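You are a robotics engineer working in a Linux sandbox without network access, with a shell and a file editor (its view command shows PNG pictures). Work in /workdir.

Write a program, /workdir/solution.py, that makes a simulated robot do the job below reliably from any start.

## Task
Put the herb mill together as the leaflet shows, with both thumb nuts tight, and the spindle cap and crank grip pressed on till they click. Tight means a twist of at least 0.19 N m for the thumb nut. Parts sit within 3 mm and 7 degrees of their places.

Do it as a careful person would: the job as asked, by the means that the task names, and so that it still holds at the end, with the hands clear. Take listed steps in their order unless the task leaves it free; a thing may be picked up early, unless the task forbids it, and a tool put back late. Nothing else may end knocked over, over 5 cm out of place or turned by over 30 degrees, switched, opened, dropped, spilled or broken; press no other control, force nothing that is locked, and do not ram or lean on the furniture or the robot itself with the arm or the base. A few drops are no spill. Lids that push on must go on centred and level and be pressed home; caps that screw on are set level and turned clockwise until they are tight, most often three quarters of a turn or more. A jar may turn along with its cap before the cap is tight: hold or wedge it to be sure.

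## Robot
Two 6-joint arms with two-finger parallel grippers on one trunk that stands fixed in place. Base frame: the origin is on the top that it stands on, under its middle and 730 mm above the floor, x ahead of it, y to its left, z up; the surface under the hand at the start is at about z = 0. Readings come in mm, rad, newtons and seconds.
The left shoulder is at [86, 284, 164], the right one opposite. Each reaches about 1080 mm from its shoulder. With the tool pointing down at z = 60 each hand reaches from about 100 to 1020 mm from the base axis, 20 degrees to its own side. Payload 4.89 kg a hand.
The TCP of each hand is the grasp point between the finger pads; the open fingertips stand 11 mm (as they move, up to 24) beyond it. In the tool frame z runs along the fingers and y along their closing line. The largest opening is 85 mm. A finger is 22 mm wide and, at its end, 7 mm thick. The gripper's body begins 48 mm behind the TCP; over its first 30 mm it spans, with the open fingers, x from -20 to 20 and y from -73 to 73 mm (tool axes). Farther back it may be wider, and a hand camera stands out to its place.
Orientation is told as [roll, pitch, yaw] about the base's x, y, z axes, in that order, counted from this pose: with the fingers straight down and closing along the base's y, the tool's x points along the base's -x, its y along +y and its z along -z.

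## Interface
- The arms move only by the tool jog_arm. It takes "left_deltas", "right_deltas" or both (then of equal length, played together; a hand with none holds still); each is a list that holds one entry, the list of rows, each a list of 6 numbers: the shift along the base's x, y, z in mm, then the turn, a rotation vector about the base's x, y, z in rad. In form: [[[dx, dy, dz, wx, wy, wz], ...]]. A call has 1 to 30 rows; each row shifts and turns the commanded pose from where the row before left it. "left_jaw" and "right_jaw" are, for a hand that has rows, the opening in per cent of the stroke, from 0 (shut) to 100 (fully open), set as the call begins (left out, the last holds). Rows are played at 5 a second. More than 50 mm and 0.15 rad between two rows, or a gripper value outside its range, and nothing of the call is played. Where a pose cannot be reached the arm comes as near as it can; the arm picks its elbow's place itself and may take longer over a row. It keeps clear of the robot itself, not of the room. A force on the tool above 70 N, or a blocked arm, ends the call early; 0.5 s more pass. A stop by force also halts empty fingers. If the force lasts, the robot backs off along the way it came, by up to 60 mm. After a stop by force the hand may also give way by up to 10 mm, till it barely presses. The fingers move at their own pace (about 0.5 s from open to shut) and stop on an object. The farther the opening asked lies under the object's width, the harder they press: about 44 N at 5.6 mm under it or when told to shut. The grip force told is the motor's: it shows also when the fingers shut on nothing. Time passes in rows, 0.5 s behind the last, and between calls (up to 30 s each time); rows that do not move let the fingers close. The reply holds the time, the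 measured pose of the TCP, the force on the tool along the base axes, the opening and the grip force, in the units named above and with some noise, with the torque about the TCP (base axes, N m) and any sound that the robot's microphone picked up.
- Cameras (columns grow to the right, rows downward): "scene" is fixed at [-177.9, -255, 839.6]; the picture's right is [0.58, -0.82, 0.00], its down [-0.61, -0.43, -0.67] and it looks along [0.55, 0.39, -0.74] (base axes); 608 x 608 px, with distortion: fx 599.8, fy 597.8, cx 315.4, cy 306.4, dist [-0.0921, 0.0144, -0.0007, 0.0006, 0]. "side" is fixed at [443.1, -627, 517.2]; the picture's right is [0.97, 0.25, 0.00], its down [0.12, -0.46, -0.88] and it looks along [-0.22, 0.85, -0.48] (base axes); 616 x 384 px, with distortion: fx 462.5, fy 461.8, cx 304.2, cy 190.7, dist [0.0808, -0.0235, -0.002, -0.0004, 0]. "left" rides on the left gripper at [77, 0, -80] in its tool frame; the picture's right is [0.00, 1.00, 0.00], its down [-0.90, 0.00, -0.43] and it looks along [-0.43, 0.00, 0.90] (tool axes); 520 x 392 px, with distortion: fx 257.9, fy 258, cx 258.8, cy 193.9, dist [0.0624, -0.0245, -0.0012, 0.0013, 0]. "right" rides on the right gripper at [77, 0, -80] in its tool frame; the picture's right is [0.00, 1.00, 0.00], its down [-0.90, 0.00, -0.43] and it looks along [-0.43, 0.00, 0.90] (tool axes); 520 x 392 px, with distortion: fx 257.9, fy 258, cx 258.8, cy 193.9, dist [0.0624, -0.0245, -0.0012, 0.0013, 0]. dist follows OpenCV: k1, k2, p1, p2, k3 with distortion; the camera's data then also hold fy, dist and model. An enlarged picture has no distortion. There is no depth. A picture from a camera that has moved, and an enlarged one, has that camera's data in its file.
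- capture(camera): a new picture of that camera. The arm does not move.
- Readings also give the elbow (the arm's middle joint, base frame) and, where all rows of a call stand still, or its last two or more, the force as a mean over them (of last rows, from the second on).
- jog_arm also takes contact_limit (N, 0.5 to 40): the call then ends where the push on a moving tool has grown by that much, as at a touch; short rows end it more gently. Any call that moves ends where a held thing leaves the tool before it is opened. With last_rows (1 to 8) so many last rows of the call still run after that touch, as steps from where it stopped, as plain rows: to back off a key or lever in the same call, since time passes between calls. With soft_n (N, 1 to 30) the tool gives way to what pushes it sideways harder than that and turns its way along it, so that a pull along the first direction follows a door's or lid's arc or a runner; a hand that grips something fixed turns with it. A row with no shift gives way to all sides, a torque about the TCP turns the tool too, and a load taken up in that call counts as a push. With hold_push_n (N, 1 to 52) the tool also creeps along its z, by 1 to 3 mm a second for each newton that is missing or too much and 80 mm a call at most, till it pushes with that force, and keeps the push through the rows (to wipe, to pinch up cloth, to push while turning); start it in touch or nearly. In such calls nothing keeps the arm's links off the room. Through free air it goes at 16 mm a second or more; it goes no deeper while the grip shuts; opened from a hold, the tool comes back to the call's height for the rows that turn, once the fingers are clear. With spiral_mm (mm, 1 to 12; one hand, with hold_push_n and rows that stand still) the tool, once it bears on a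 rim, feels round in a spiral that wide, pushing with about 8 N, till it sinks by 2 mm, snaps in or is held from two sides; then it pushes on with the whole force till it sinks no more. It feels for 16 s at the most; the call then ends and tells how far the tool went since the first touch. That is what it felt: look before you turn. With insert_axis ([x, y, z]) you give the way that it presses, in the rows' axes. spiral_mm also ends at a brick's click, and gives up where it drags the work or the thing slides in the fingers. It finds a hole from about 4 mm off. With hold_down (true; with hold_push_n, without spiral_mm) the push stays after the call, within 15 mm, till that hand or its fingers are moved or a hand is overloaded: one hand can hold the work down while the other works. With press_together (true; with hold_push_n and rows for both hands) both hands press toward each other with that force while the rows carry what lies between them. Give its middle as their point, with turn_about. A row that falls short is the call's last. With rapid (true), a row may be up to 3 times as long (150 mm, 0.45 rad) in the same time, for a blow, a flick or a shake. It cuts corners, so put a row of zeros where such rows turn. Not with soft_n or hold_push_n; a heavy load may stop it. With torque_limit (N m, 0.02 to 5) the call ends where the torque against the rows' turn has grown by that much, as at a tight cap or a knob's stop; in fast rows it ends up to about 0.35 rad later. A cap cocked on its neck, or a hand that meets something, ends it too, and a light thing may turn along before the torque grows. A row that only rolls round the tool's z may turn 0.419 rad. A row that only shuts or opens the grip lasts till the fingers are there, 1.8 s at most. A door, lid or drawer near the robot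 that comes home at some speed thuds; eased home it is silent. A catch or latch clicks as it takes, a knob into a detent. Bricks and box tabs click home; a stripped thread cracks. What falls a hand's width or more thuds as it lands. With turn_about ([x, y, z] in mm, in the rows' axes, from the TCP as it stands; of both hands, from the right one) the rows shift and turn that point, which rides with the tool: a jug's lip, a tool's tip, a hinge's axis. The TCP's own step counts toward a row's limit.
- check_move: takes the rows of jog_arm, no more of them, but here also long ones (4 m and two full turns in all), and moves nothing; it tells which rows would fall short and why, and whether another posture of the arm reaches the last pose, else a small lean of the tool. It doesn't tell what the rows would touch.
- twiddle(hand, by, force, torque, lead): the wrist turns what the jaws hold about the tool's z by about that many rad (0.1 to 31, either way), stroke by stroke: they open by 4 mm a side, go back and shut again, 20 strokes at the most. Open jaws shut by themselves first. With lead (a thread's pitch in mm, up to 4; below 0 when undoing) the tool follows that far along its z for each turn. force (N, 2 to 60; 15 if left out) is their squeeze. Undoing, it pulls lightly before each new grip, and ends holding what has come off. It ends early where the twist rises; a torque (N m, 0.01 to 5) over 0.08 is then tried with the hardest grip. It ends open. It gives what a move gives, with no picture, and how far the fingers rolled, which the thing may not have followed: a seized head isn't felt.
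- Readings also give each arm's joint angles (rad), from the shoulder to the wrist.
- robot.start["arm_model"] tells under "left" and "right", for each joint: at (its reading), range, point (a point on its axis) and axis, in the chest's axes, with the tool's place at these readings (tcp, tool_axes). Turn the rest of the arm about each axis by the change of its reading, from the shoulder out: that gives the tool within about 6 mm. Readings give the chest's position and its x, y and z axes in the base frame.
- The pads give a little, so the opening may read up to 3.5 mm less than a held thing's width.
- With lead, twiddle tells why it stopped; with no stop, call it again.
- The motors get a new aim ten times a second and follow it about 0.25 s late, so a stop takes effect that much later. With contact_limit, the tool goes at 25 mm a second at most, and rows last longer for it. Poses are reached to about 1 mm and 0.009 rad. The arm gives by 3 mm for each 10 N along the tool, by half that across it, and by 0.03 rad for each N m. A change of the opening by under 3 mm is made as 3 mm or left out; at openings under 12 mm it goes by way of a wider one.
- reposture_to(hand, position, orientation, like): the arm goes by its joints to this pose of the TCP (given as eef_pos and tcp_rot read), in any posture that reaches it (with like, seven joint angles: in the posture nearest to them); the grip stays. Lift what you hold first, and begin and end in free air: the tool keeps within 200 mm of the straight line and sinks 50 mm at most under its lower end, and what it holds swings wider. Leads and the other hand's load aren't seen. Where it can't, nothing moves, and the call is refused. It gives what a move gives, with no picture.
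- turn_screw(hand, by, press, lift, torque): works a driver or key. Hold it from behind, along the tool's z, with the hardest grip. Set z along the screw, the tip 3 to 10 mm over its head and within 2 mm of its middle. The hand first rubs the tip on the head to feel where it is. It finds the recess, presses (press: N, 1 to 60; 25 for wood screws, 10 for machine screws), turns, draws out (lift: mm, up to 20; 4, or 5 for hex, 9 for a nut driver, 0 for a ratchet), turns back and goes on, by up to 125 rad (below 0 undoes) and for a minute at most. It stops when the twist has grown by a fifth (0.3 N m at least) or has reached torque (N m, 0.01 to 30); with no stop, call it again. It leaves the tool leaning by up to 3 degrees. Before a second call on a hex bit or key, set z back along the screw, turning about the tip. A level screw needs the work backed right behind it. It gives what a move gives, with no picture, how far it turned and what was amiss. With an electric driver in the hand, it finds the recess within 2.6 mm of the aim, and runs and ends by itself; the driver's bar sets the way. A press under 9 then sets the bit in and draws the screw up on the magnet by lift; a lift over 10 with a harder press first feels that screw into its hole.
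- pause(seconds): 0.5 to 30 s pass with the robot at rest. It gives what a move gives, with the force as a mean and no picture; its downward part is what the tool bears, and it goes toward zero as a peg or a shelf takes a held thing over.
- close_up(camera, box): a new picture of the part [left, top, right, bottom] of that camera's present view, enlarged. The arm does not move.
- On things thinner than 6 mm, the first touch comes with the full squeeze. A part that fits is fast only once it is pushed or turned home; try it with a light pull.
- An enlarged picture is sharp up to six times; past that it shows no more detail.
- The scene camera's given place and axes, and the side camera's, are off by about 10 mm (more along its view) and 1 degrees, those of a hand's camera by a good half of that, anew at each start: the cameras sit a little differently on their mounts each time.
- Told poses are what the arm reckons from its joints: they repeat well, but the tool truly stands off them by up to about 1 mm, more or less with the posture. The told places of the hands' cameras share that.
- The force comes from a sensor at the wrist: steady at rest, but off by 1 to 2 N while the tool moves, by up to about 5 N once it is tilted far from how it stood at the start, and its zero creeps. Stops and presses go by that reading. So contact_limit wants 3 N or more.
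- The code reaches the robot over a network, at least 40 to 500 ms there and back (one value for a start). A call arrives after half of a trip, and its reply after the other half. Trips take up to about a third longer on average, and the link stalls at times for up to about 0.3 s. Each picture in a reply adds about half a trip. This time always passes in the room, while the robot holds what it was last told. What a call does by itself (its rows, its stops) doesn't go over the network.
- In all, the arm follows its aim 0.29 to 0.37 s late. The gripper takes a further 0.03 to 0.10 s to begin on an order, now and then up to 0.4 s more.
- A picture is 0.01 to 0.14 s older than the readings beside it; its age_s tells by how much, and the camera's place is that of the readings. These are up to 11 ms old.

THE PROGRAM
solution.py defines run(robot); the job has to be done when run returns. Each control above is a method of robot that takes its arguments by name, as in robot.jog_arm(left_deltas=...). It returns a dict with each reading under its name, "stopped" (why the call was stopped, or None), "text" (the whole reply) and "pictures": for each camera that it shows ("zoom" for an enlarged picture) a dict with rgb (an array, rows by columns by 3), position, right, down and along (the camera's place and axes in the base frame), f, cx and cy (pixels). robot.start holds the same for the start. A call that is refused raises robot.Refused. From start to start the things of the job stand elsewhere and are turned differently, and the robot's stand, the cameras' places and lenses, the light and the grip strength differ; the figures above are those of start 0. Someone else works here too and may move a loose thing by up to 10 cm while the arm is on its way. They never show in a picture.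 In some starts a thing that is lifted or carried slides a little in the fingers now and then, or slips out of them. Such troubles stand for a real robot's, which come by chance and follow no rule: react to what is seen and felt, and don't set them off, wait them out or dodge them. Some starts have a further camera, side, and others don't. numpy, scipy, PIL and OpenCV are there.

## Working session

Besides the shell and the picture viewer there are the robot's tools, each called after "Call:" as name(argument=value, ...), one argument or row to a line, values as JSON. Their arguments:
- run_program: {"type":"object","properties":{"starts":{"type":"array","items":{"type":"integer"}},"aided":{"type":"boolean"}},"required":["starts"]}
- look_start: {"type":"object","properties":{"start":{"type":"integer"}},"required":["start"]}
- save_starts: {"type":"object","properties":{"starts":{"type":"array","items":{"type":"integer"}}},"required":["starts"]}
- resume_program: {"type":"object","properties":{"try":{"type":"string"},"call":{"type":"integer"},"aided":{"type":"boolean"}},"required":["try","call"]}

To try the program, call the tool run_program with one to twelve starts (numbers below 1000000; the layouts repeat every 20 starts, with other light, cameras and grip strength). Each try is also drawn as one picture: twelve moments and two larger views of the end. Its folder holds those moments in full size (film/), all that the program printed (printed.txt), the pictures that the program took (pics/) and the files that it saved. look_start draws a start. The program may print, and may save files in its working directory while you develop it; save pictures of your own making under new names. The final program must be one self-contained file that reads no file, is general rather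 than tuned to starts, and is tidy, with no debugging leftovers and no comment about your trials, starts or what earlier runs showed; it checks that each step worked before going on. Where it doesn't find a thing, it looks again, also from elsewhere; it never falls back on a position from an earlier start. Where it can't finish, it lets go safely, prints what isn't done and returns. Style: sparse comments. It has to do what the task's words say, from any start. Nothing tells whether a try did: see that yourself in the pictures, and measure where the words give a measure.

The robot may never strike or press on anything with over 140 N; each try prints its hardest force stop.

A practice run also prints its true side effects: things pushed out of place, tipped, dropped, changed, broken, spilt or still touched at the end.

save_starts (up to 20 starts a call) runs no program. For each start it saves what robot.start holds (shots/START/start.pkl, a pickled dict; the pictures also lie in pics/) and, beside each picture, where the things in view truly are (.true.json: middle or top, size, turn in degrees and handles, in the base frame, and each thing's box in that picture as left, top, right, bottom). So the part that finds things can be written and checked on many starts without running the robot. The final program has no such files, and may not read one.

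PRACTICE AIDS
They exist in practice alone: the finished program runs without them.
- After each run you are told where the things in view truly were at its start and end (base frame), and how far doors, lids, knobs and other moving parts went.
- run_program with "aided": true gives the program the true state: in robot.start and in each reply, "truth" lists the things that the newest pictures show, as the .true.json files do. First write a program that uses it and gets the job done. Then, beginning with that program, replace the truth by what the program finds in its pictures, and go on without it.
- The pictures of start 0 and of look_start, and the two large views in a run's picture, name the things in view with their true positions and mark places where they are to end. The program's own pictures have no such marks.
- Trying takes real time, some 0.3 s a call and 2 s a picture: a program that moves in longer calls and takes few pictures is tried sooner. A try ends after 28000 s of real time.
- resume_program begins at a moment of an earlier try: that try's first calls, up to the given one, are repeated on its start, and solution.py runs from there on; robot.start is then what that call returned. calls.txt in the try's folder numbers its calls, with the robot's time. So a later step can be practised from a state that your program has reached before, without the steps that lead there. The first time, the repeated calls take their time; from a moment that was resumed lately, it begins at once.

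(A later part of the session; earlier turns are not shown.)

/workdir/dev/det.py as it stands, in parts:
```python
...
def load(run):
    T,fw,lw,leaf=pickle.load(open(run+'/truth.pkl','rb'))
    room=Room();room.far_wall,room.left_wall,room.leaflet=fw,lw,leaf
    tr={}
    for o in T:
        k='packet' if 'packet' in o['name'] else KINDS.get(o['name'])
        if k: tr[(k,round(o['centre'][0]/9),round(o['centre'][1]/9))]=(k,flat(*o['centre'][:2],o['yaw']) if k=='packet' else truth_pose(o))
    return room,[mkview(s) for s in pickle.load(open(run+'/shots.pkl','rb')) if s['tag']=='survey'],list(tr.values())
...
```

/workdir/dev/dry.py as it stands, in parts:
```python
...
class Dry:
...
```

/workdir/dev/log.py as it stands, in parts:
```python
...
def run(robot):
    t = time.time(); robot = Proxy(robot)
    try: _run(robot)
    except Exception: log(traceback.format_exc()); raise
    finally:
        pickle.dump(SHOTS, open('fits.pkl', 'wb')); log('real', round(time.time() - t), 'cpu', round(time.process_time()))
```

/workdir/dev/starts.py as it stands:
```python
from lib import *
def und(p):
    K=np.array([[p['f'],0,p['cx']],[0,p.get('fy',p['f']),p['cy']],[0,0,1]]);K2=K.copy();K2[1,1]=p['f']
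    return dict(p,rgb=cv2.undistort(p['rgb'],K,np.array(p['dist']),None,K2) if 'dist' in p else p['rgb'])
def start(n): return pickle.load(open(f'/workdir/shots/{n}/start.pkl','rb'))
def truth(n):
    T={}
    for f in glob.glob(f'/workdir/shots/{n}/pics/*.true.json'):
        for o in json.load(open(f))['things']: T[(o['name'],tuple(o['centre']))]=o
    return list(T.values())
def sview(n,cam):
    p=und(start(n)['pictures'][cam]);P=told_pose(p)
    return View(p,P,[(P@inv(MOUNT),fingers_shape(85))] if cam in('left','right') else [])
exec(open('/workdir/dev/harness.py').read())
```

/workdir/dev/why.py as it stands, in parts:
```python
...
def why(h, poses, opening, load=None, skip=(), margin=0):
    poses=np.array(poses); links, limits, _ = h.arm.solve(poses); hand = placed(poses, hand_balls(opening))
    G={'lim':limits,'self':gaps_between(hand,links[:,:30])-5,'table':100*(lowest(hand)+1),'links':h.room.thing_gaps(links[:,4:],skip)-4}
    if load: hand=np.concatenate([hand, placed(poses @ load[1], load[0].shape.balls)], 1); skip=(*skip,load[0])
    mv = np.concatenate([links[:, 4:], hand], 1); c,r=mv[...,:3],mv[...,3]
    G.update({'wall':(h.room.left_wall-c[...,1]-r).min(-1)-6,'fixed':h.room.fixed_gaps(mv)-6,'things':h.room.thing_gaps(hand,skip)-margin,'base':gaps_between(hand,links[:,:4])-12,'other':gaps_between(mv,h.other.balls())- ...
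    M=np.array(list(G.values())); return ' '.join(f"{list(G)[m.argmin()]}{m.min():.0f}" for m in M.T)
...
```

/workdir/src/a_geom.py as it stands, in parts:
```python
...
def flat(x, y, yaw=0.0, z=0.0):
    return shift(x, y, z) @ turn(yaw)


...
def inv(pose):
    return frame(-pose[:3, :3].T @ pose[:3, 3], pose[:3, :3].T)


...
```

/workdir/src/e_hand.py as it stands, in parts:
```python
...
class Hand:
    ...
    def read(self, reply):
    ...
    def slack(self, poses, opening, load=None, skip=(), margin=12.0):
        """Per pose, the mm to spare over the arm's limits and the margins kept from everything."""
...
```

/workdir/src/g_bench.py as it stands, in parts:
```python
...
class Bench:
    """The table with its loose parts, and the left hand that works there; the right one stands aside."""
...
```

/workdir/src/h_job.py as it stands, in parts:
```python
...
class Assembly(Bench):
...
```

```bash
cd /workdir; sed -n 260,510p src/h_job.py; cat dev/dry.py dev/all.sh dev/rnd.sh dev/log.py dev/mk.sh
```

```text
        if len(view.edges(housing.shape, housing.pose)[0]) > 60:
            pose, quality = locate(housing.shape, [view], housing.pose, [4, 4, 0, 0, 0, 2])
            if quality < 0.5 or norm((pose - housing.pose)[:2, 3]) > 2.5:
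                hand.rise(20)
                self.measure_mill()
                raise Failed("the mill has been moved")

    def approach(self, part):
        """Carries the part to where its way in begins, and returns that way."""
        hand = self.hand
        if hand.load is not part:
            self.fetch(part)
        starts = [way[0] for way in self.seatings(part, hand.grasp, hand.opening)]
        start = starts[hand.travel(starts)]
        self.check_hold()
        self.check_mill()
        ways = self.seatings(part, hand.grasp, hand.opening)
        if not ways:
            raise NoWay(f"there is no room to put the {part.kind} on")
        return min(ways, key=lambda way: np.abs(way[0] - start).sum())

    def lower(self, part, way):
        """Lowers the part along its way, feeling round for the hole wherever it catches."""
        hand, low_enough = self.hand, way[-1][2, 3] + SEATS[part.kind].free
        hand.settle(way[0])
        for _ in range(4):
            path = [hand.aim]
            for stage in [*way[1:-1], raised(way[-1], -1)]:
                if stage[2, 3] < path[-1][2, 3]:
                    path += list(hand.line(path[-1], stage, 3.0))
            hand.play(path[1:], contact_limit=4)
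            caught = hand.pose[2, 3]
            if caught < low_enough:
                return
            self.check_mill()
            hand.play([hand.aim] * 2, hold_push_n=6, spiral_mm=3, insert_axis=[0, 0, -1])
            if hand.pose[2, 3] < low_enough:
                return
            if hand.pose[2, 3] > caught - 1.5:
                break
            way = shift(*(hand.pose - way[np.argmin(np.abs(way[:, 2, 3] - caught))])[:2, 3]) @ way
        hand.rise(10)
        self.check_hold()
        self.measure_mill()
        raise Failed(f"the {part.kind} did not go on")

    def slip_on(self, part):
        if not part.fitted:
            self.lower(part, self.approach(part))
            self.hand.let_go()
            self.hand.rise(30)

    def slide_in(self, drawer):
        hand = self.hand
        if not self.is_on_mill(drawer):
            _, start, end = self.approach(drawer)
            hand.settle(start)
            if hand.move(end, 4.0, contact_limit=5) and norm((hand.pose - end)[:3, 3]) > 8:
                hand.move(start, 8.0)
                hand.rise(30)
                self.set_down()
                self.measure_mill()
                raise Failed("the drawer did not go into its opening")
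            hand.move(raised(hand.aim, -4), 1.5, contact_limit=3)
            hand.let_go(10)
            hand.rise(45)
        place = self.place_of(drawer)
        out = (inv(place) @ drawer.pose)[1, 3]
        starts = [place @ tool_pose((0, out - KNOB - 18, 34), yaw) for yaw in ACROSS]
        start = starts[hand.travel([raised(pose, 30) for pose in starts], 0)]
        if hand.move(start, 6.0, contact_limit=5):
            raise Failed("the fingers did not get behind the drawer's knob")
        hand.move(shift(*place[:3, 1] * (10 - out)) @ start, 4.0, contact_limit=5)
        hand.move(shift(*place[:3, 1] * -10) @ hand.aim)
        drawer.pose = place
        hand.rise(50)

    def screw_on(self, nut):
        hand, stud = self.hand, self.place_of(nut)
        if self.is_on_mill(nut):
            hovers = [tool_pose((*stud[:2, 3], NUT_HOLD + 30), yaw) for yaw in ANY_YAW]
            if hand.move(raised(hovers[hand.travel(hovers, NUT_CLEAR)], -30), 5.0, contact_limit=5):
                raise Failed("the fingers did not get round the nut")
        else:
            self.lower(nut, self.approach(nut))
        hand.load, nut.pose = None, stud
        mill = [thing for thing in self.things if thing.fitted] + [self.housing, nut]
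        back, ahead = (hand.free_roll(way, NUT_CLEAR, mill) for way in (1, -1))
        start, stroke = tool_pose(hand.aim[:3, 3], hand.yaw + back), max(back + ahead, 10)
        for _ in range(NUT_TURNS * 360 // stroke):
            self.regrip(start)
            if hand.move(raised(start, -NUT_PITCH * stroke / 360) @ turn(stroke), torque_limit=0.11):
                self.regrip(start)
                twist = self.tighten(min(stroke, 130))
                if twist > NUT_SNUG:
                    break
        else:
            twist = 0.0
        hand.set_opening(NUT_CLEAR)
        hand.rise(40)
        if twist < NUT_SNUG:
            raise Failed("the nut did not come tight")
        print(f"The nut took a twist of {twist:.2f} N m.")

    def regrip(self, pose):
        """Rolls back with the fingers open just so far that they clear both the nut and the hopper."""
        hand = self.hand
        hand.set_opening(NUT_CLEAR)
        hand.move(pose, still=1)
        hand.set_opening(0)
        if abs(hand.opening - GRIPS["nut"][0].width) > 3:
            hand.set_opening(NUT_CLEAR)
            raise Failed("the fingers did not close on the nut")

    def tighten(self, degrees):
        """Turns in small steps until the twist is ample or the pads have slid over the knurl; returns its peak."""
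        hand, twists = self.hand, []
        for _ in range(degrees // 4):
            hand.play([hand.aim @ turn(4)] * 4)
            twists.append(hand.reply[hand.side + "_moment"][2])
            if twists[-1] > NUT_AMPLE or len(twists) > 10 and max(twists) < NUT_SNUG:
                break
        return max(twists)

    def press_on(self, part):
        hand, hand.snapped = self.hand, False
        if not self.is_on_mill(part):
            self.lower(part, self.approach(part))
        elif part.fast:
            return
        else:
            self.take(part, self.picks(part, GRIPS[part.kind], (0,)))
        for force in (12, 18, 24, 30):
            if not hand.snapped:
                hand.play([hand.aim] * 5, hold_push_n=force)
        part.fast = hand.snapped
        hand.let_go()
        hand.rise(30)
        if not part.fast:
            raise Failed(f"the {part.kind} did not click")

    def pinches(self, pin):
        """Poses of a hand on its side that have one fingertip under the crank's end and one over its grip."""
        hand, close = self.hand, (self.crank, *self.all("grip"), *self.all("nut"))
        lean, heading, way = np.array(list(product((90, 84), range(-110, 111, 10), (-1, 1)))).T
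        poses = np.array([flat(*pin[:2, 3], yaw_of(pin) + yaw, PINCH_Z) @ turn(roll, EX)
                          for yaw, roll in zip(heading + 90 * way, way * lean)])
        poses = poses @ FLIP @ shift(z=7 - fingertip(PINCH_NARROW))
        room = np.minimum(hand.slack(poses, PINCH_WIDE, skip=close, margin=3),
                          hand.slack(shift(*PINCH_RUN * pin[:3, 0]) @ poses, PINCH_WIDE, margin=5))
        order = np.argsort(abs(heading) / 60 - lean - np.minimum(room, 8))
        return poses[order[room[order] > 0]]

    def pinch(self, grip):
        """Slides in along the crank, narrowing in time to pass over the nut, and shuts; tells if the grip clicked."""
        hand, pin = self.hand, flat(*grip.pose[:2, 3], yaw_of(self.crank.pose))
        pinches, out = self.pinches(pin), pin[:3, 0]
        pinch = pinches[hand.travel(shift(*PINCH_RUN * out) @ pinches, PINCH_WIDE)]
        outside, inside = hand.aim, raised(pinch, 2.5)
        hand.settle(outside)
        hand.snapped = False
        aslant = np.arccos(np.clip(-out @ pinch[:3, 2], -1, 1))
        if not hand.move(shift(*(10 + 4 * aslant) * out) @ pinch, 5.0, contact_limit=5):
            hand.play([raised(hand.aim, 2.5)] * 2, PINCH_NARROW)
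            hand.move(inside, 3.0, contact_limit=8)
            outside = raised(outside, 2.5)
        if norm((hand.pose - inside)[:3, 3]) < 4:
            hand.play([hand.aim] * 6, 0)
            grip.fast = hand.snapped or PINCH_HOME - 4 < hand.opening < PINCH_HOME
            hand.set_opening(PINCH_NARROW + 2)
        hand.move(outside, 6.0, still=1)
        return grip.fast

    def pinch_on(self, grip):
        """The crank gives way under a push from above, so the fingers press grip and crank together if they can."""
        if not self.is_on_mill(grip):
            self.slip_on(grip)
            if not self.is_seated(grip) and not self.is_on_mill(grip):
                raise Failed("the grip did not stay on its pin")
        with suppress(NoWay):
            if grip.fast or self.pinch(grip):
                return
        if self.is_seated(grip) or self.is_on_mill(grip):
            self.press_on(grip)

    def attempt(self, action, times=6):
        """Repeats the action until it reports success, getting the hand clear after each mishap."""
        for index in range(times):
            try:
                if action():
                    return
                trouble = "it did not check out"
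            except (Failed, self.robot.Refused) as mishap:
                trouble = mishap
                self.back_off(afresh=index % 2)
            print("Trying again:", trouble)
        raise Failed(trouble)

    def back_off(self, afresh):
        try:
            self.hand.rise()
            if afresh and self.hand.load not in (None, self.spindle):
                self.set_down()
        except (Failed, self.robot.Refused):
            self.hand.lose_aim()

    def fit(self, part, put_on):
        def once():
            if not part.known and (part is self.spindle or norm((part.pose - self.place_of(part))[:2, 3]) < 15):
                self.is_seated(part)
            put_on(part)
            return self.is_seated(part)

        self.attempt(once)

    def steps(self):
        yield "looking over the table", lambda: (self.measure_room(), self.survey())
        yield "making room", lambda: self.attempt(self.clear_site, 8)
        ways = {"drawer": self.slide_in, "nut": self.screw_on, "grip": self.pinch_on, "cap": self.press_on}
        for kind in SEATS:
            for part in self.all(kind):
                yield f"fitting the {kind}", partial(self.fit, part, ways.get(kind, self.slip_on))

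    def stand_clear(self):
        for hand in (self.hand, self.idle):
            try:
                if hand.load:
                    self.set_down()
                hand.travel([shift(-x, 0, z) @ hand.home for x, z in product((0, 50, 120), (0, 50))], STROKE)
            except (Failed, self.robot.Refused) as mishap:
                print(f"The {hand.side} hand could not be parked:", mishap)


def run(robot):
    assembly = Assembly(robot)
    steps = list(assembly.steps())
    for index, (name, action) in enumerate(steps):
        try:
            action()
        except Exception as trouble:
            print(f"Stopped while {name}: {trouble}. Not done:", ", ".join(name for name, _ in steps[index:]))
            break
    else:
        print("The herb mill is together.")
    assembly.stand_clear()
"""dry run with perfect vision and a kinematic robot: python3 dev/dry.py [-v] n..."""
import sys, io, contextlib
sys.path.insert(0, '/workdir/dev')
exec(open('/workdir/dev/lib.py').read()); exec(open('/workdir/dev/starts.py').read().replace('from lib import *', ''))
import traceback
VERB = '-v' in sys.argv
def scatter(room, rng):
    D = pickle.load(open('/workdir/dev/kinds.pkl', 'rb'))
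    old = room.things; room.things = [t for t in old if t.kind == 'packet']
    order = ['housing', 'stand', 'drawer', 'hopper', 'crank', 'ring', 'cone', 'grip', 'nut', 'cap', 'spring']
    for t in sorted([t for t in old if t.kind in order], key=lambda t: order.index(t.kind)):
        for k in range(5000):
            x, y, wall = D[t.kind][rng.integers(len(D[t.kind]))][:3]
            t.pose = flat(*rng.normal((x, y - wall + room.left_wall), 35), rng.uniform(-180, 180)); b = placed(t.pose, t.shape.balls); d = norm(b[:, :2] - (60, 420)) - b[:, 3]
            if (room.thing_gaps(b) > (10 if t.kind == 'hopper' else 22) and room.fixed_gaps(b) > (55 if t.kind in ('drawer', 'cone', 'spring') else 23) and d.min() > dict(housing=145, drawer=85).get(t.kind, 120) and norm(t.pose[:2, 3] - (60, 420)) < 800
                and (room.left_wall - b[:, 1] - b[:, 3]).min() > 55 and norm(t.pose[:2, 3]) > (175 if t.kind == 'housing' else 95) and norm(b[:, :2] - (60, -420)).min() > 120 and t.pose[0, 3] < room.far_wall - 100): break
        room.things.append(t)
        if t.kind == 'stand': room.things.append(Thing('spindle', raised(t.pose, 4)))
class Dry:
    class Refused(Exception): pass
    def __init__(s, n):
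        seed = n; n = n % 20; s.start = start(n); T = truth(n); s.room = room_from_truth(T); s.r = {k: v for k, v in s.start.items() if k not in ('pictures', 'arm_model')}
        s.r['text'] = ''; s.r['stopped'] = None; s.held = None; s.calls = 0; s.notes = []; s.worst = (99, '')
        s.P = {h: frame(s.r[h + '_eef_pos'], Rotation.from_euler('xyz', s.r[h + '_tcp_rot']).as_matrix() @ DOWN) for h in ('left', 'right')}
        s.home = {id(t): t.pose.copy() for t in s.room.things}; s.tw = 0
        if not any(t.kind == 'stand' for t in s.room.things): s.room.things.append(Thing('stand', raised(s.one('spindle').pose, -4)))
        for o in T:
            if 'packet' in o['name']: s.room.things.append(Thing('packet', flat(*o['centre'][:2], 0)))
        if seed >= 20: scatter(s.room, np.random.default_rng(seed))
    def one(s, k): return [t for t in s.room.things if t.kind == k][0]
    def jog_arm(s, **k):
        r = s.r = dict(s.r); s.calls += 1; r['text'] = ''; r['stopped'] = None
        for h in ('left', 'right'):
            if h + '_deltas' not in k: continue
            rows = k[h + '_deltas'][0]; assert 1 <= len(rows) <= 30
            if h + '_jaw' in k:
                w = k[h + '_jaw'] * .85
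                if callers(2, 1) == 'pinch' and w == 0: w = 35.5
                elif w == 0 and h == 'left' and not s.held:
                    tip = apply(s.P[h], (0, 0, 20))
                    c = [(norm(apply(t.pose, g.point) - tip), i, g) for i, t in enumerate(s.room.things) for g in GRIPS.get(t.kind, ())]
                    d, i, g = min(c)
                    if s.room.things[i].kind == 'nut' and callers(2, 2) == 'set_opening<regrip': w = g.width
                    elif d < 14: s.held = s.room.things[i]; s.g = inv(s.P[h]) @ s.held.pose; w = g.width
                elif s.held and h == 'left' and w > r['left_gripper_width']:
                    t = s.held; s.held = None; H = s.one('housing').pose; loc = (inv(H) @ t.pose)[:3, 3]
                    if t.kind != 'housing' and loc[2] > 6:
                        x, y, z = SEATS[t.kind].place
                        t.pose = t.pose.copy(); t.pose[2, 3] = z
                        if t.kind == 'drawer': t.pose = H @ shift(x, y, z)
                    else: t.pose = flat(*t.pose[:2, 3], yaw_of(t.pose))
                r[h + '_gripper_width'] = w
            for w in np.array(rows):
                assert norm(w[:3]) <= 50 and norm(w[3:]) <= .15, w
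                s.P[h] = frame(s.P[h][:3, 3] + w[:3], rot(w[3:]) @ s.P[h][:3, :3])
                if s.held and h == 'left': s.held.pose = s.P[h] @ s.g
            r[h + '_eef_pos'] = list(s.P[h][:3, 3]); r[h + '_tcp_rot'] = list(Rotation.from_matrix(s.P[h][:3, :3] @ DOWN).as_euler('xyz'))
            r['clock'] = round(r['clock'] + len(rows) * .2 + .9, 1)
            if 'hold_push_n' in k or callers(2, 1) == 'pinch' and k.get('left_jaw') == 0:
                r['text'] = 'heard: snap'
                if callers(2, 1) == 'pinch':
                    t = s.P[h][:3, 2]; s.notes.append(f"PINCH lean{tilt_of(s.P[h] @ FLIP):.0f} head{wrap(np.degrees(np.arctan2(-t[1], -t[0])) - yaw_of(s.one('crank').pose)):.0f}")
                elif s.held and s.held.kind == 'grip': s.notes.append('NOPINCH')
            if 'torque_limit' in k: r['stopped'] = 'torque'
            r['left_moment'] = [0, 0, .3]
            if VERB: print('   ', s.calls, callers(), s.P[h][:3, 3], np.degrees(r[h + '_tcp_rot']).round(), r[h + '_gripper_width'])
        return r
    def check_move(s, **k): return dict(text='every row is in reach')
    def twiddle(s, **k):
        s.tw += 1; return dict(s.r, stopped='the twist at the wrist rose to the torque asked for')
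    def pause(s, **k): return s.r
    def close_up(s, camera, box):
        C = s.P[camera] @ MOUNT; z = 520 / (box[2] - box[0])
        return dict(pictures=dict(zoom=dict(rgb=IMG, position=C[:3, 3], right=C[:3, 0], down=C[:3, 1], along=C[:3, 2], f=258 * z, cx=(258.8 - box[0]) * z, cy=(193.9 - box[1]) * z)))
IMG = np.zeros((392, 520, 3), np.uint8)
def callers(n=2, k=4):
    out = []; f = sys._getframe(n)
    while f and len(out) < k:
        if f.f_code.co_name not in ('play', 'move', '<lambda>', '<genexpr>', '<listcomp>', 'wrapped', 'once', 'attempt', 'zoom', 'view'): out.append(f.f_code.co_name)
        f = f.f_back
    return '<'.join(out)
NAMES = {id(v): k for k, v in SHAPES.items()}
def _vinit(self, picture, pose, blockers=()):
    self.rgb, self.pose, self.blockers = picture["rgb"], pose, list(blockers)
    self.focal, self.centre = picture["f"], np.array([picture["cx"], picture["cy"]]); self.size = np.array(self.rgb.shape[1::-1])
View.__init__ = _vinit
def locate(shape, views, guess, spans, sigmas=None, axes=None):
    kind = NAMES.get(id(shape))
    if kind is None: return guess, 1.0
    t = min([t for t in R.room.things if t.kind == kind], key=lambda t: norm((t.pose - guess)[:3, 3]))
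    if norm((t.pose - guess)[:3, 3]) > max(spans[:3]) * 1.5 + 3: return guess, 0.1
    pose = t.pose.copy()
    per = SYMMETRY.get(kind)
    d = yaw_of(guess) - yaw_of(pose)
    pose = pose @ turn(d - (wrap(d, per) if per else 0))
    n = sum(len(v.edges(shape, pose)[0]) for v in views)
    if n < 40: R.notes.append(f'few({n}):{callers(2,1)}:{kind}')
    return pose, 0.85
def candidates(kind, views, low, high, is_free):
    return [(flat(*t.pose[:2, 3], yaw_of(t.pose)), 0.95) for t in R.room.things if t.kind == kind and is_free(t.pose[:2, 3])]
def table_ends(view): return R.room.far_wall - 6, R.room.left_wall - 6
def find_leaflet(views, far): return R.room.leaflet, 1.0
def traced(cls, *names):
    for name in names:
        def make(f, name):
            def wrapped(self, *a, **k):
                kind = getattr(a[0], 'kind', '') if a else ''
                if VERB: print('==', name, kind)
                t = time.process_time(); r = f(self, *a, **k); t = time.process_time() - t
                if name == 'bring_out': R.notes.append(f'out:{kind}>{a[0].pose[0,3]:.0f},{a[0].pose[1,3]:.0f}')
                if name == 'choose_site' and np.abs(r - self.housing.pose).max() > .3: R.notes.append(f'site{six(inv(self.housing.pose) @ r)[[0,1,5]].round()}')
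                if name == 'take' and tilt_of(self.hand.pose @ FLIP) > 1: R.notes.append(f'pitch:{kind}:{tilt_of(self.hand.pose @ FLIP):.0f}')
                if t > 8: R.notes.append(f'slow:{name}:{kind}:{t:.0f}')
                return r
            return wrapped
        setattr(cls, name, make(getattr(cls, name), name))
traced(Assembly, 'choose_site', 'bring_out', 'slide_housing', 'set_down', 'take')
if __name__ == '__main__':
    for n in [int(a) for a in sys.argv[1:] if a != '-v']:
        R = Dry(n); t = time.process_time(); print('---', n)
        try: run(R)
        except Exception: traceback.print_exc(limit=-4)
        print(f'   clock {R.r["clock"]:.0f} calls {R.calls} cpu {time.process_time() - t:.0f}', ' '.join(R.notes), flush=True)
#!/bin/bash
cd /workdir; L=${@:-$(seq 0 19)}; export OMP_NUM_THREADS=1 OPENBLAS_NUM_THREADS=1
echo $L | tr ' ' '\n' | xargs -P2 -I{} sh -c 'timeout 150 python3 dev/dry.py {} > /tmp/dry{}.txt 2>&1'
for n in $L; do uniq /tmp/dry$n.txt | grep -v "is together" | sed 's/Not done.*//; s/few(37):approach:housing//' | tr '\n' ' ' | cut -c1-420; echo; done
#!/bin/bash
# dry runs; prints only the troubled ones
cd /workdir; L=$(seq $1 $2); export OMP_NUM_THREADS=1 OPENBLAS_NUM_THREADS=1
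echo $L | tr ' ' '\n' | xargs -P2 -I{} sh -c 'timeout 300 python3 dev/dry.py {} > /tmp/dry{}.txt 2>&1'
ok=0; for n in $L; do if grep -q "is together" /tmp/dry$n.txt && ! grep -q "Trying\|Traceback\|parked" /tmp/dry$n.txt; then ok=$((ok+1)); else uniq /tmp/dry$n.txt | grep -v "nut took" | sed 's/Not done.*//; s/few(37):approach:housing//; s/pitch:[a-z]*:[0-9]* //g' | tr '\n' ' ' | cut -c1-380; echo; fi; done; echo "clean $ok; nopinch $(for n in $L; do cat /tmp/dry$n.txt; done | grep -c NOPINCH)"


# ---- dev logging
import pickle, time, sys, traceback
np.set_printoptions(suppress=True, precision=1, linewidth=220)
KINDS = {'leaflet': 'leaflet', 'mill housing': 'housing', 'catch drawer': 'drawer', 'spindle stand': 'stand', 'spindle': 'spindle', 'burr spring': 'spring', 'cone burr': 'cone', 'ring burr': 'ring', 'hopper': 'hopper', 'thumb nut': 'nut', 'crank': 'crank', 'spindle cap': 'cap', 'crank grip': 'grip'}
KNOWN = ('clock', 'left_', 'right_', 'chest', 'left joints', 'right joints', 'hardest press', 'stops so far')
LOG = open('log.txt', 'w'); SHOTS = []; NAMES = {id(v): k for k, v in SHAPES.items()}
def log(*a): print(*a, file=LOG, flush=True)
def six(p): return np.r_[p[:3, 3], np.degrees(rotvec(p))]
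def callers(n=2, k=3):
    out = []; f = sys._getframe(n)
    while f and len(out) < k:
        if f.f_code.co_name not in ('play', 'move', '<lambda>', '<genexpr>', '<listcomp>', 'wrapped', 'once', 'attempt', 'zoom', 'view'): out.append(f.f_code.co_name)
        f = f.f_back
    return '<'.join(out)
class Proxy:
    def __init__(s, robot):
        s._r = robot; s.n = 0; s.start = robot.start; s.Refused = robot.Refused; s.seen = {}; s.t = 0
    def __getattr__(s, name):
        f = getattr(s._r, name)
        def call(**k):
            s.n += 1
            try: r = f(**k)
            except s.Refused as e: log(f'#{s.n} REFUSED {name} {e} {callers()}'); raise
            x = ' | '.join(x for x in r['text'].split('\n') if x.strip() and not x.startswith(KNOWN)).replace('the force on the tool changed by as much as was asked; the commanded pose now lies on the row\'s line, as far along as the tool got', 'TOUCH')
            if name in ('jog_arm', 'twiddle'):
                h = 'right' if 'right_deltas' in k else 'left'; s.t = r['clock']
                o = {a: b for a, b in k.items() if 'deltas' not in a and a not in ('hand', 'insert_axis')}
                log(f"#{s.n} t{r['clock']:.0f} {callers()} {h[0]} {np.array(r[h + '_eef_pos'])} {np.degrees(r[h + '_tcp_rot']).round()} w{r[h + '_gripper_width']} g{r[h + '_grip_force']:.0f} F{np.array(r[h + '_ft_force']).round()} {'M%.2f' % r[h + '_moment'][2] if 'tighten' in callers() else ''} {' '.join(f'{a}={b:.3g}' for a, b in o.items())} {x[:330]}")
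            elif name == 'check_move' and 'fall short' in x: log(f'#{s.n} CHECK {callers()} {x[:200]}')
            for o in r.get('truth') or ():
                if o['name'] in KINDS and o['name'] != 'thumb nut' or o['name'] == 'thumb nut':
                    now = (tuple(o['centre']), o.get('yaw'), o.get('tilt'))
                    old = s.seen.setdefault(o['name'], [])
                    if not any(norm(np.subtract(now[0], p[0])) < 1.9 and abs(wrap((now[1] or 0) - (p[1] or 0))) < 3 and abs((now[2] or 0) - (p[2] or 0)) < 3 for p in old):
                        old.append(now); log(f"      TRUTH {KINDS[o['name']]} {o['centre']} yaw {o.get('yaw')} tilt {o.get('tilt')} z {o.get('foot_top_z')}")
            return r
        return call
_locate = locate
def locate(shape, views, guess, spans, sigmas=None, axes=None):
    pose, q = _locate(shape, views, guess, spans, sigmas, axes)
    who = callers(2, 2)
    if not who.startswith(('candidates', 'find_leaflet', 'calibrate')):
        kind = NAMES.get(id(shape), '?'); d = six(inv(guess) @ pose)
        log(f"   fit{len(SHOTS)} {who} {kind} q{q:.2f} d{d} at {pose[:3, 3]} yaw {yaw_of(pose):.1f}")
        SHOTS.append(dict(tag=f'{who} {kind} q{q:.2f}', kind=kind, pose=pose, guess=guess, spans=spans, sigmas=sigmas, axes=axes, views=[pack(v) for v in views]))
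    return pose, q
def pack(v):
    if not hasattr(v, 'packed'): v.packed = dict(jpg=cv2.imencode('.jpg', v.rgb, [1, 97])[1], f=v.focal, cx=v.centre[0], cy=v.centre[1], pose=v.pose, blockers=[(p, NAMES.get(id(s)) or s.blocks[0][1]) for p, s in v.blockers])
    return v.packed
_candidates = candidates
def candidates(kind, views, low, high, is_free):
    fits = _candidates(kind, views, low, high, is_free)
    log(f'   candidates {kind}', ' '.join(f'{q:.2f}@{p[0, 3]:.0f},{p[1, 3]:.0f}' for p, q in fits[:4]))
    SHOTS.append(dict(tag='candidates ' + kind, kind=kind, pose=fits[0][0] if fits else np.eye(4), low=low, high=high, views=[pack(v) for v in views]))
    return fits
def traced(cls, *names):
    for name in names:
        def make(f, name):
            def wrapped(self, *a, **k):
                log(f"== {name} {getattr(a[0], 'kind', '') if a else ''}")
                try: r = f(self, *a, **k)
                except Failed as e: log(f'!! {name}: {e}'); raise
                except Exception: log(traceback.format_exc()); raise
                if name == 'survey': log('   room', six(self.room.leaflet), self.room.far_wall, self.room.left_wall)
                if name in ('is_seated', 'choose_site'): log('   ->', r if name == 'is_seated' else six(inv(self.housing.pose) @ r))
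                return r
            return wrapped
        setattr(cls, name, make(getattr(cls, name), name))
traced(Assembly, 'survey', 'sweep', 'pinch', 'clear_site', 'choose_site', 'bring_out', 'slide_housing', 'set_down', 'slip_on', 'slide_in', 'screw_on', 'press_on', 'pinch_on', 'is_seated', 'stand_clear')
_run = run
def run(robot):
    t = time.time(); robot = Proxy(robot)
    try: _run(robot)
    except Exception: log(traceback.format_exc()); raise
    finally:
        pickle.dump(SHOTS, open('fits.pkl', 'wb')); log('real', round(time.time() - t), 'cpu', round(time.process_time()))
#!/bin/bash
cd /workdir; cat src/*.py "$@" > solution.py; python3 -m py_compile solution.py
```

```bash
cd /workdir; cat dev/lib.py | head -60; cat dev/why.py dev/plot.py; dev/all.sh 3 18 107 157; python3 dev/dry.py -v 3 | grep -n "==\|Trying\|Stopped" | head -30
```

```text
import glob,pickle,sys,json,time
sys.path.insert(0,'/workdir/dev')
from shots import mont,gam
for _f in sorted(glob.glob('/workdir/src/*.py')): exec(compile(open(_f).read(),_f,'exec'))
np.set_printoptions(suppress=True,precision=2,linewidth=200)
def overlay(view,items,scale=1):
    im=cv2.resize(gam(view.rgb),None,fx=scale,fy=scale,interpolation=cv2.INTER_CUBIC)
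    for shape,pose in items:
        p,t=view.edges(shape,pose)
        if not len(p): continue
        for u,a in zip(view.trace(p,t,pose)[0],view.agreement(p,t,pose)):
            cv2.circle(im,tuple(np.round(((u+.5)*scale-.5)*16).astype(int)),12,(0,255,255) if a>.3 else (255,0,255),-1,cv2.LINE_AA,4)
    return im
import sys
_a=sys.argv; sys.argv=['x']
exec(open('/workdir/dev/dry.py').read().split("if __name__")[0]); sys.argv=_a
def why(h, poses, opening, load=None, skip=(), margin=0):
    poses=np.array(poses); links, limits, _ = h.arm.solve(poses); hand = placed(poses, hand_balls(opening))
    G={'lim':limits,'self':gaps_between(hand,links[:,:30])-5,'table':100*(lowest(hand)+1),'links':h.room.thing_gaps(links[:,4:],skip)-4}
    if load: hand=np.concatenate([hand, placed(poses @ load[1], load[0].shape.balls)], 1); skip=(*skip,load[0])
    mv = np.concatenate([links[:, 4:], hand], 1); c,r=mv[...,:3],mv[...,3]
    G.update({'wall':(h.room.left_wall-c[...,1]-r).min(-1)-6,'fixed':h.room.fixed_gaps(mv)-6,'things':h.room.thing_gaps(hand,skip)-margin,'base':gaps_between(hand,links[:,:4])-12,'other':gaps_between(mv,h.other.balls())-15})
    M=np.array(list(G.values())); return ' '.join(f"{list(G)[m.argmin()]}{m.min():.0f}" for m in M.T)
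_travel=Hand.travel
def travel(h,poses,opening=None):
    try: return _travel(h,poses,opening)
    except Failed:
        w=h.opening if opening is None else opening
        print('TRAVEL',callers(2,5),len(poses),'from',h.aim[:3,3],round(h.yaw),why(h,[raised(h.aim,d) for d in (0,20,50,100)],w,h.carried,margin=12))
        if len(poses): print('  to',poses[0][:3,3],why(h,poses[:10],w,h.carried),'|',why(h,[raised(poses[0],d) for d in (0,10,25,55)],w,h.carried,margin=12))
        raise SystemExit
Hand.travel=travel
for n in sys.argv[1:]:
    R=Dry(int(n)); print('---',n)
    try: run(R)
    except SystemExit: pass
import sys
_a=sys.argv; sys.argv=['x']
exec(open('/workdir/dev/dry.py').read().split("if __name__")[0]); sys.argv=_a
COL=dict(housing=(0,0,200),drawer=(0,120,255),stand=(120,120,120),hopper=(0,160,0),crank=(0,0,0),ring=(200,100,0),cone=(200,0,200),grip=(0,200,200),nut=(0,180,255),cap=(100,0,255),spring=(255,0,0),spindle=(120,120,120),packet=(200,200,200))
def draw(im,room,S,dots=False):
    P=lambda x,y:(int((700-y)*S),int((760-x)*S))
    for t in room.things:
        if dots: cv2.circle(im,P(*t.pose[:2,3]),4,COL[t.kind],-1)
        else:
            for b in placed(t.pose,t.shape.balls): cv2.circle(im,P(*b[:2]),max(1,int(b[3]*S)),COL[t.kind],-1)
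    cv2.line(im,P(0,room.left_wall),P(760,room.left_wall),(0,0,0),1)
    a,b=apply(room.leaflet,[(0,-210,0),(0,210,0)]); cv2.line(im,P(*a[:2]),P(*b[:2]),(0,0,0),1)
    cv2.circle(im,P(60,420),int(66*S),(0,0,0),1); cv2.circle(im,P(0,0),int(52*S),(0,0,0),1)
if __name__=='__main__':
    ims=[]
    for a in sys.argv[1:]:
        S=.45; im=np.full((int(800*S),int(1030*S),3),255,np.uint8)
        for n in (range(20) if a=='all' else [int(a)]): draw(im,Dry(n).room,S,a=='all')
        cv2.putText(im,a,(5,20),0,.6,(0,0,0)); ims.append(im)
    while len(ims)%3: ims.append(ims[0]*0)
    cv2.imwrite('/workdir/v/m.png',np.vstack([np.hstack(ims[i:i+3]) for i in range(0,len(ims),3)]))
--- 3 Trying again: it did not check out Trying again: the left hand has no free way Stopped while making room: the left hand has no free way.  The left hand could not be parked: the left hand has no free way    clock 132 calls 60 cpu 14 site[ 84. 140.   0.] pitch:drawer:35 out:drawer>200,-100 out:nut>320,290 pitch:nut:25 out:nut>320,380 pitch:cone:55 

--- 18 The nut took a twist of 0.30 N m. The left hand could not be parked: the left hand has no free way    clock 622 calls 277 cpu 26 site[ 4. 11.  0.] out:ring>350,200 pitch:drawer:8 out:drawer>290,-70 out:nut>200,-100 out:cone>470,110 pitch:spring:8 out:spring>260,110 pitch:spindle:8 PINCH lean90 head-40 

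--- 107 Trying again: the drawer has shifted in the fingers Stopped while making room: the drawer has shifted in the fingers.     clock 561 calls 250 cpu 24 site[  -2. -109.    0.] out:ring>320,320 out:nut>470,170 pitch:cone:8 out:cone>260,-130 out:cap>260,-40 pitch:spring:35 out:spring>470,50 pitch:grip:35 out:grip>500,-130 pitch:housing:15 pitch:drawer:55 pitch:drawer:55 pitch:drawer:55 pitch:drawer:55 pitch:drawer

--- 157 Trying again: there is no way to grip the ring Stopped while fitting the ring: there is no way to grip the ring.     clock 274 calls 132 cpu 10 pitch:drawer:35 out:drawer>320,290 pitch:cone:25 out:cone>320,380 pitch:spring:8 out:spring>200,200 

17:== choose_site 
20:== bring_out drawer
21:== take drawer
26:== set_down 
33:== bring_out nut
34:== take nut
39:== set_down 
47:== bring_out nut
48:== take nut
53:== set_down 
60:== bring_out cone
61:== take cone
66:== set_down 
67:Trying again: it did not check out
68:== set_down 
70:== set_down 
71:Trying again: the left hand has no free way
72:== set_down 
74:Trying again: the left hand has no free way
75:== set_down 
77:== set_down 
78:Trying again: the left hand has no free way
79:== set_down 
81:Trying again: the left hand has no free way
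82:== set_down 
84:== set_down 
85:Trying again: the left hand has no free way
86:== set_down 
88:Trying again: the left hand has no free way
89:== set_down 
```

```bash
cd /workdir; python3 dev/why.py 3 18; python3 dev/plot.py 3 107 157; python3 dev/dry.py -v 3 | sed -n 55,68p
```

```text
--- 3
TRAVEL set_down<bring_out<clear_site<run<<module> 0 from [ 59.56 269.9   61.67] -67 things30 things40 wall26 wall-6
--- 18
The nut took a twist of 0.30 N m.
The nut took a twist of 0.30 N m.
The herb mill is together.
TRAVEL stand_clear<run<<module> 6 from [202.11 218.46 175.49] -70 things15 things24 things46 wall55
  to [409.  459.  352.1] links-25 links-25 links-29 links-29 links-28 links-28 | links-25 links-25 links-25 links-25
    44 set_down<bring_out<clear_site<run [323.77 373.47  24.66] [ -0.  25. -60.] 24.7
    45 set_opening<let_go<set_down<bring_out [323.77 373.47  24.66] [ -0.  25. -60.] 36.7
    46 rise<set_down<bring_out<clear_site [323.77 373.47  54.66] [ -0.  25. -60.] 36.7
    47 follow<travel<go_and_see<inspect [ 69.68 255.84  50.91] [ -0.  45. -60.] 85.0
    48 go_and_see<inspect<see<find [ 69.68 255.84  50.91] [ -0.  45. -60.] 85.0
== bring_out cone
== take cone
    49 follow<take<lift<bring_out [ 59.56 269.9   51.67] [ -0.  55. -67.] 47.3
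    50 take<lift<bring_out<clear_site [ 59.56 269.9   21.67] [  0.  55. -67.] 47.3
    51 set_opening<take<lift<bring_out [ 59.56 269.9   21.67] [  0.  55. -67.] 31.3
    52 rise<lift<bring_out<clear_site [ 59.56 269.9   61.67] [  0.  55. -67.] 31.3
== set_down 
Trying again: it did not check out
== set_down 
```

View /workdir/v/m.png

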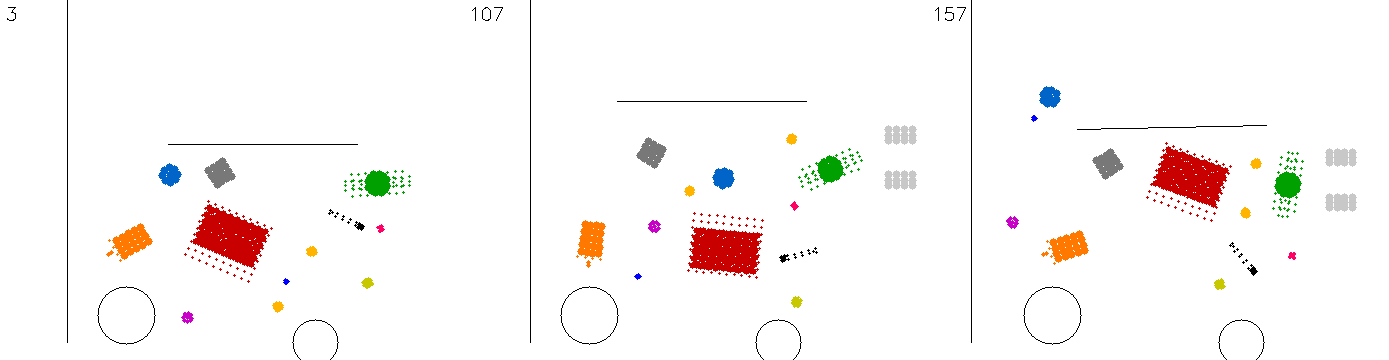

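```bash
cd /workdir; cat dev/why2.py; grep -n "bring_out cone" -A8 runs/030_start23/log.txt | cut -c1-200 | head -14; cat > /tmp/q.py <<'E'
import sys
_a=sys.argv; sys.argv=['x']
src=open('/workdir/dev/why.py').read().split("_travel=")[0]; exec(src); sys.argv=_a
_sd=Bench.set_down
def sd(self,*a):
    h=self.hand
    if h.load.kind=='cone':
        P=[flat(320,110,y)@inv(h.grasp) for y in range(0,360,45)]
        print(why(h,P,h.opening+12,h.carried,margin=5)); print(h.slack(P,h.opening+12,h.carried,margin=5)); raise SystemExit
    return _sd(self,*a)
Assembly.set_down=sd
R=Dry(3); run(R)
E
python3 /tmp/q.py
```

```text
import sys
_a=sys.argv; sys.argv=['x']
exec(open('/workdir/dev/why.py').read().split("_travel=")[0].split('\n',2)[2].replace('sys.argv=_a','')); sys.argv=_a
_take=Assembly.take
def take(s,part,picks):
    picks=list(picks)
    try: return _take(s,part,picks)
    except NoWay:
        print('TAKE',part.kind,part.pose[:2,3],round(yaw_of(part.pose)),len(picks),'wall',s.room.left_wall)
        for h in (s.hand,s.idle):
          rows=[]
          for gi,grip in enumerate(GRIPS[part.kind]):
            for yaw in grip.yaws:
              for pitch in (0,15,-15,25,-25,35,-35,45,-45,55,-55,65,-65):
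                P=grip_pose(part.pose,grip,yaw,pitch); above=12+part.shape.height-grip.point[2]
                Ps=[raised(P,z) for z in (0,above,max(above,45))]
                rows.append((h.slack(Ps,grip.width+9,skip=(part,),margin=3).min(),gi,yaw,pitch,why(h,Ps,grip.width+9,skip=(part,),margin=3)))
          rows.sort(reverse=True); print(' ',h.side,' | '.join(f'{r[0]:.0f} g{r[1]} y{r[2]} p{r[3]} {r[4]}' for r in rows[:5]))
          o=h.other; o.pose=o.pose if h is s.idle else o.pose; s.hand.pose=tool_pose((480,430,380),0)
        raise SystemExit
Assembly.take=take
for n in sys.argv[1:]:
    R=Dry(int(n)); print('---',n)
    try: run(R)
    except SystemExit: pass
134:== bring_out cone
135-#116 t226 follow<take<lift l [ 55.7 271.8  53.3] [  0.  45. -76.] w47.2 g0 F[-1. -2.  1.]  left_jaw=55.6 
136-   fit42 take<lift cone q0.83 d[-0.3  0.2  0.   0.   0.  -0.3] at [ 53.7 283.9   0. ] yaw 14.1
137-#118 t230 take<lift<bring_out l [ 56.6 271.8  23. ] [  0.  45. -76.] w47.2 g0 F[-1. -1.  3.]  contact_limit=7 
138-#119 t231 set_opening<take<lift l [ 57.  270.1  24.6] [  0.  45. -76.] w31.6 g32 F[-1. -4.  8.]  left_jaw=0 
139-#120 t233 rise<lift<bring_out l [ 56.4 271.9  62.3] [  0.  45. -76.] w31.6 g31 F[-1. -2.  0.]   
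140-      TRUTH cone [54.0, 284.0, 48.0] yaw -97.0 tilt 0 z [38.0, 58.0]
141-   fit43 check_hold<lift cone q0.83 d[ 0.1 -1.4  0.6 -0.   0.   0.1] at [ 53.4 284.4  38.7] yaw 14.4
142-   fit44 check_hold<lift cone q0.23 d[ 0.  -0.1  4.1  0.  -0.  -0.8] at [ 53.  285.6  32.2] yaw 13.5
--
330:== bring_out cone
331-#296 t551 follow<take<lift l [ 477.1 -133.1   55.1] [ -0.  15. -84.] w47.2 g0 F[-0. -1.  0.]  left_jaw=55.6 
332-   fit88 take<lift cone q0.74 d[ 0.  -0.1  0.   0.   0.   0.3] at [ 476.1 -128.6    0. ] yaw 6.4
333-#298 t554 take<lift<bring_out l [ 477.1 -133.    24.9] [ -0.  15. -84.] w47.2 g0 F[-1. -1.  1.]  contact_limit=7 
fixed-35 things-22 lim-73 things-40 things-18 things10 things28 fixed-55
[-35.31 -22.28 -72.69 -40.46 -18.27  10.02  27.75 -55.26]
```

```bash
cd /workdir; grep -h "set_opening<take" runs/03*/log.txt | awk '{for(i=1;i<=NF;i++) if($i ~ /^w[0-9]/) print int(substr($i,2)+0.5)}' | sort -n | uniq -c | tr '\n' ';'; echo; grep -l "set_opening<take.* w[0-4]\.[0-9] " runs/03*/log.txt; grep -h "set_opening<take.* w[0-7]\.[0-9] " runs/03*/log.txt | cut -c1-150 | head -8; cat dev/ed.py
```

```text
      1 0;      7 4;      1 6;     18 8;      9 14;     20 15;      7 17;      3 19;     14 20;     20 22;     13 24;     27 25;     17 26;      2 31;     28 32;     12 49;     16 50;     28 56;      8 58;      9 60;
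runs/030_start1/log.txt
runs/030_start10/log.txt
runs/030_start5/log.txt
runs/031_start11/log.txt
runs/031_start14/log.txt
runs/031_start17/log.txt
runs/031_start21/log.txt
runs/031_start29/log.txt
#88 t128 set_opening<take<lift l [412.8 378.9  41.4] [  0.  15. -97.] w4.1 g25 F[-0. -1.  1.]  left_jaw=0 
#61 t98 set_opening<take<lift l [482.  405.4  40.3] [  -0.   25. -107.] w4.0 g21 F[ 1.  1. -0.]  left_jaw=0 
#152 t240 set_opening<take<lift l [403.6 243.4  96.5] [  -0.    0. -173.] w7.9 g25 F[1. 1. 1.]  left_jaw=0 
#60 t90 set_opening<take<lift l [179.1 204.5  40. ] [-0. 25. 36.] w4.0 g23 F[ 1. -1.  1.]  left_jaw=0 
#133 t203 set_opening<take<lift l [454.3 248.1  96.3] [ 0.  0. -7.] w7.9 g27 F[-0. -0.  1.]  left_jaw=0 
#158 t244 set_opening<take<lift l [435.1 301.3  96.4] [  0.   0. -14.] w7.9 g41 F[-0.  0.  1.]  left_jaw=0 
#168 t257 set_opening<take<lift l [340.4 163.7  96.5] [-0.  0. -3.] w7.9 g38 F[ 1. -1.  0.]  left_jaw=0 
#472 t641 set_opening<take<lift l [339.8 118.5  95.9] [   0.   25. -166.] w0.0 g17 F[-5. -1. 10.]  left_jaw=0 
def sub(p,*pairs):
    p='/workdir/src/'+p+'.py' if '/' not in p else p
    s=open(p).read()
    for a,b in pairs:
        assert s.count(a)==1,(p,a,s.count(a))
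        s=s.replace(a,b)
    open(p,'w').write(s)
def between(p,a,b,new):
    p='/workdir/src/'+p+'.py' if '/' not in p else p
    s=open(p).read(); i=s.index(a); j=s.index(b,i) if b else len(s)
    open(p,'w').write(s[:i]+new+s[j:])
```

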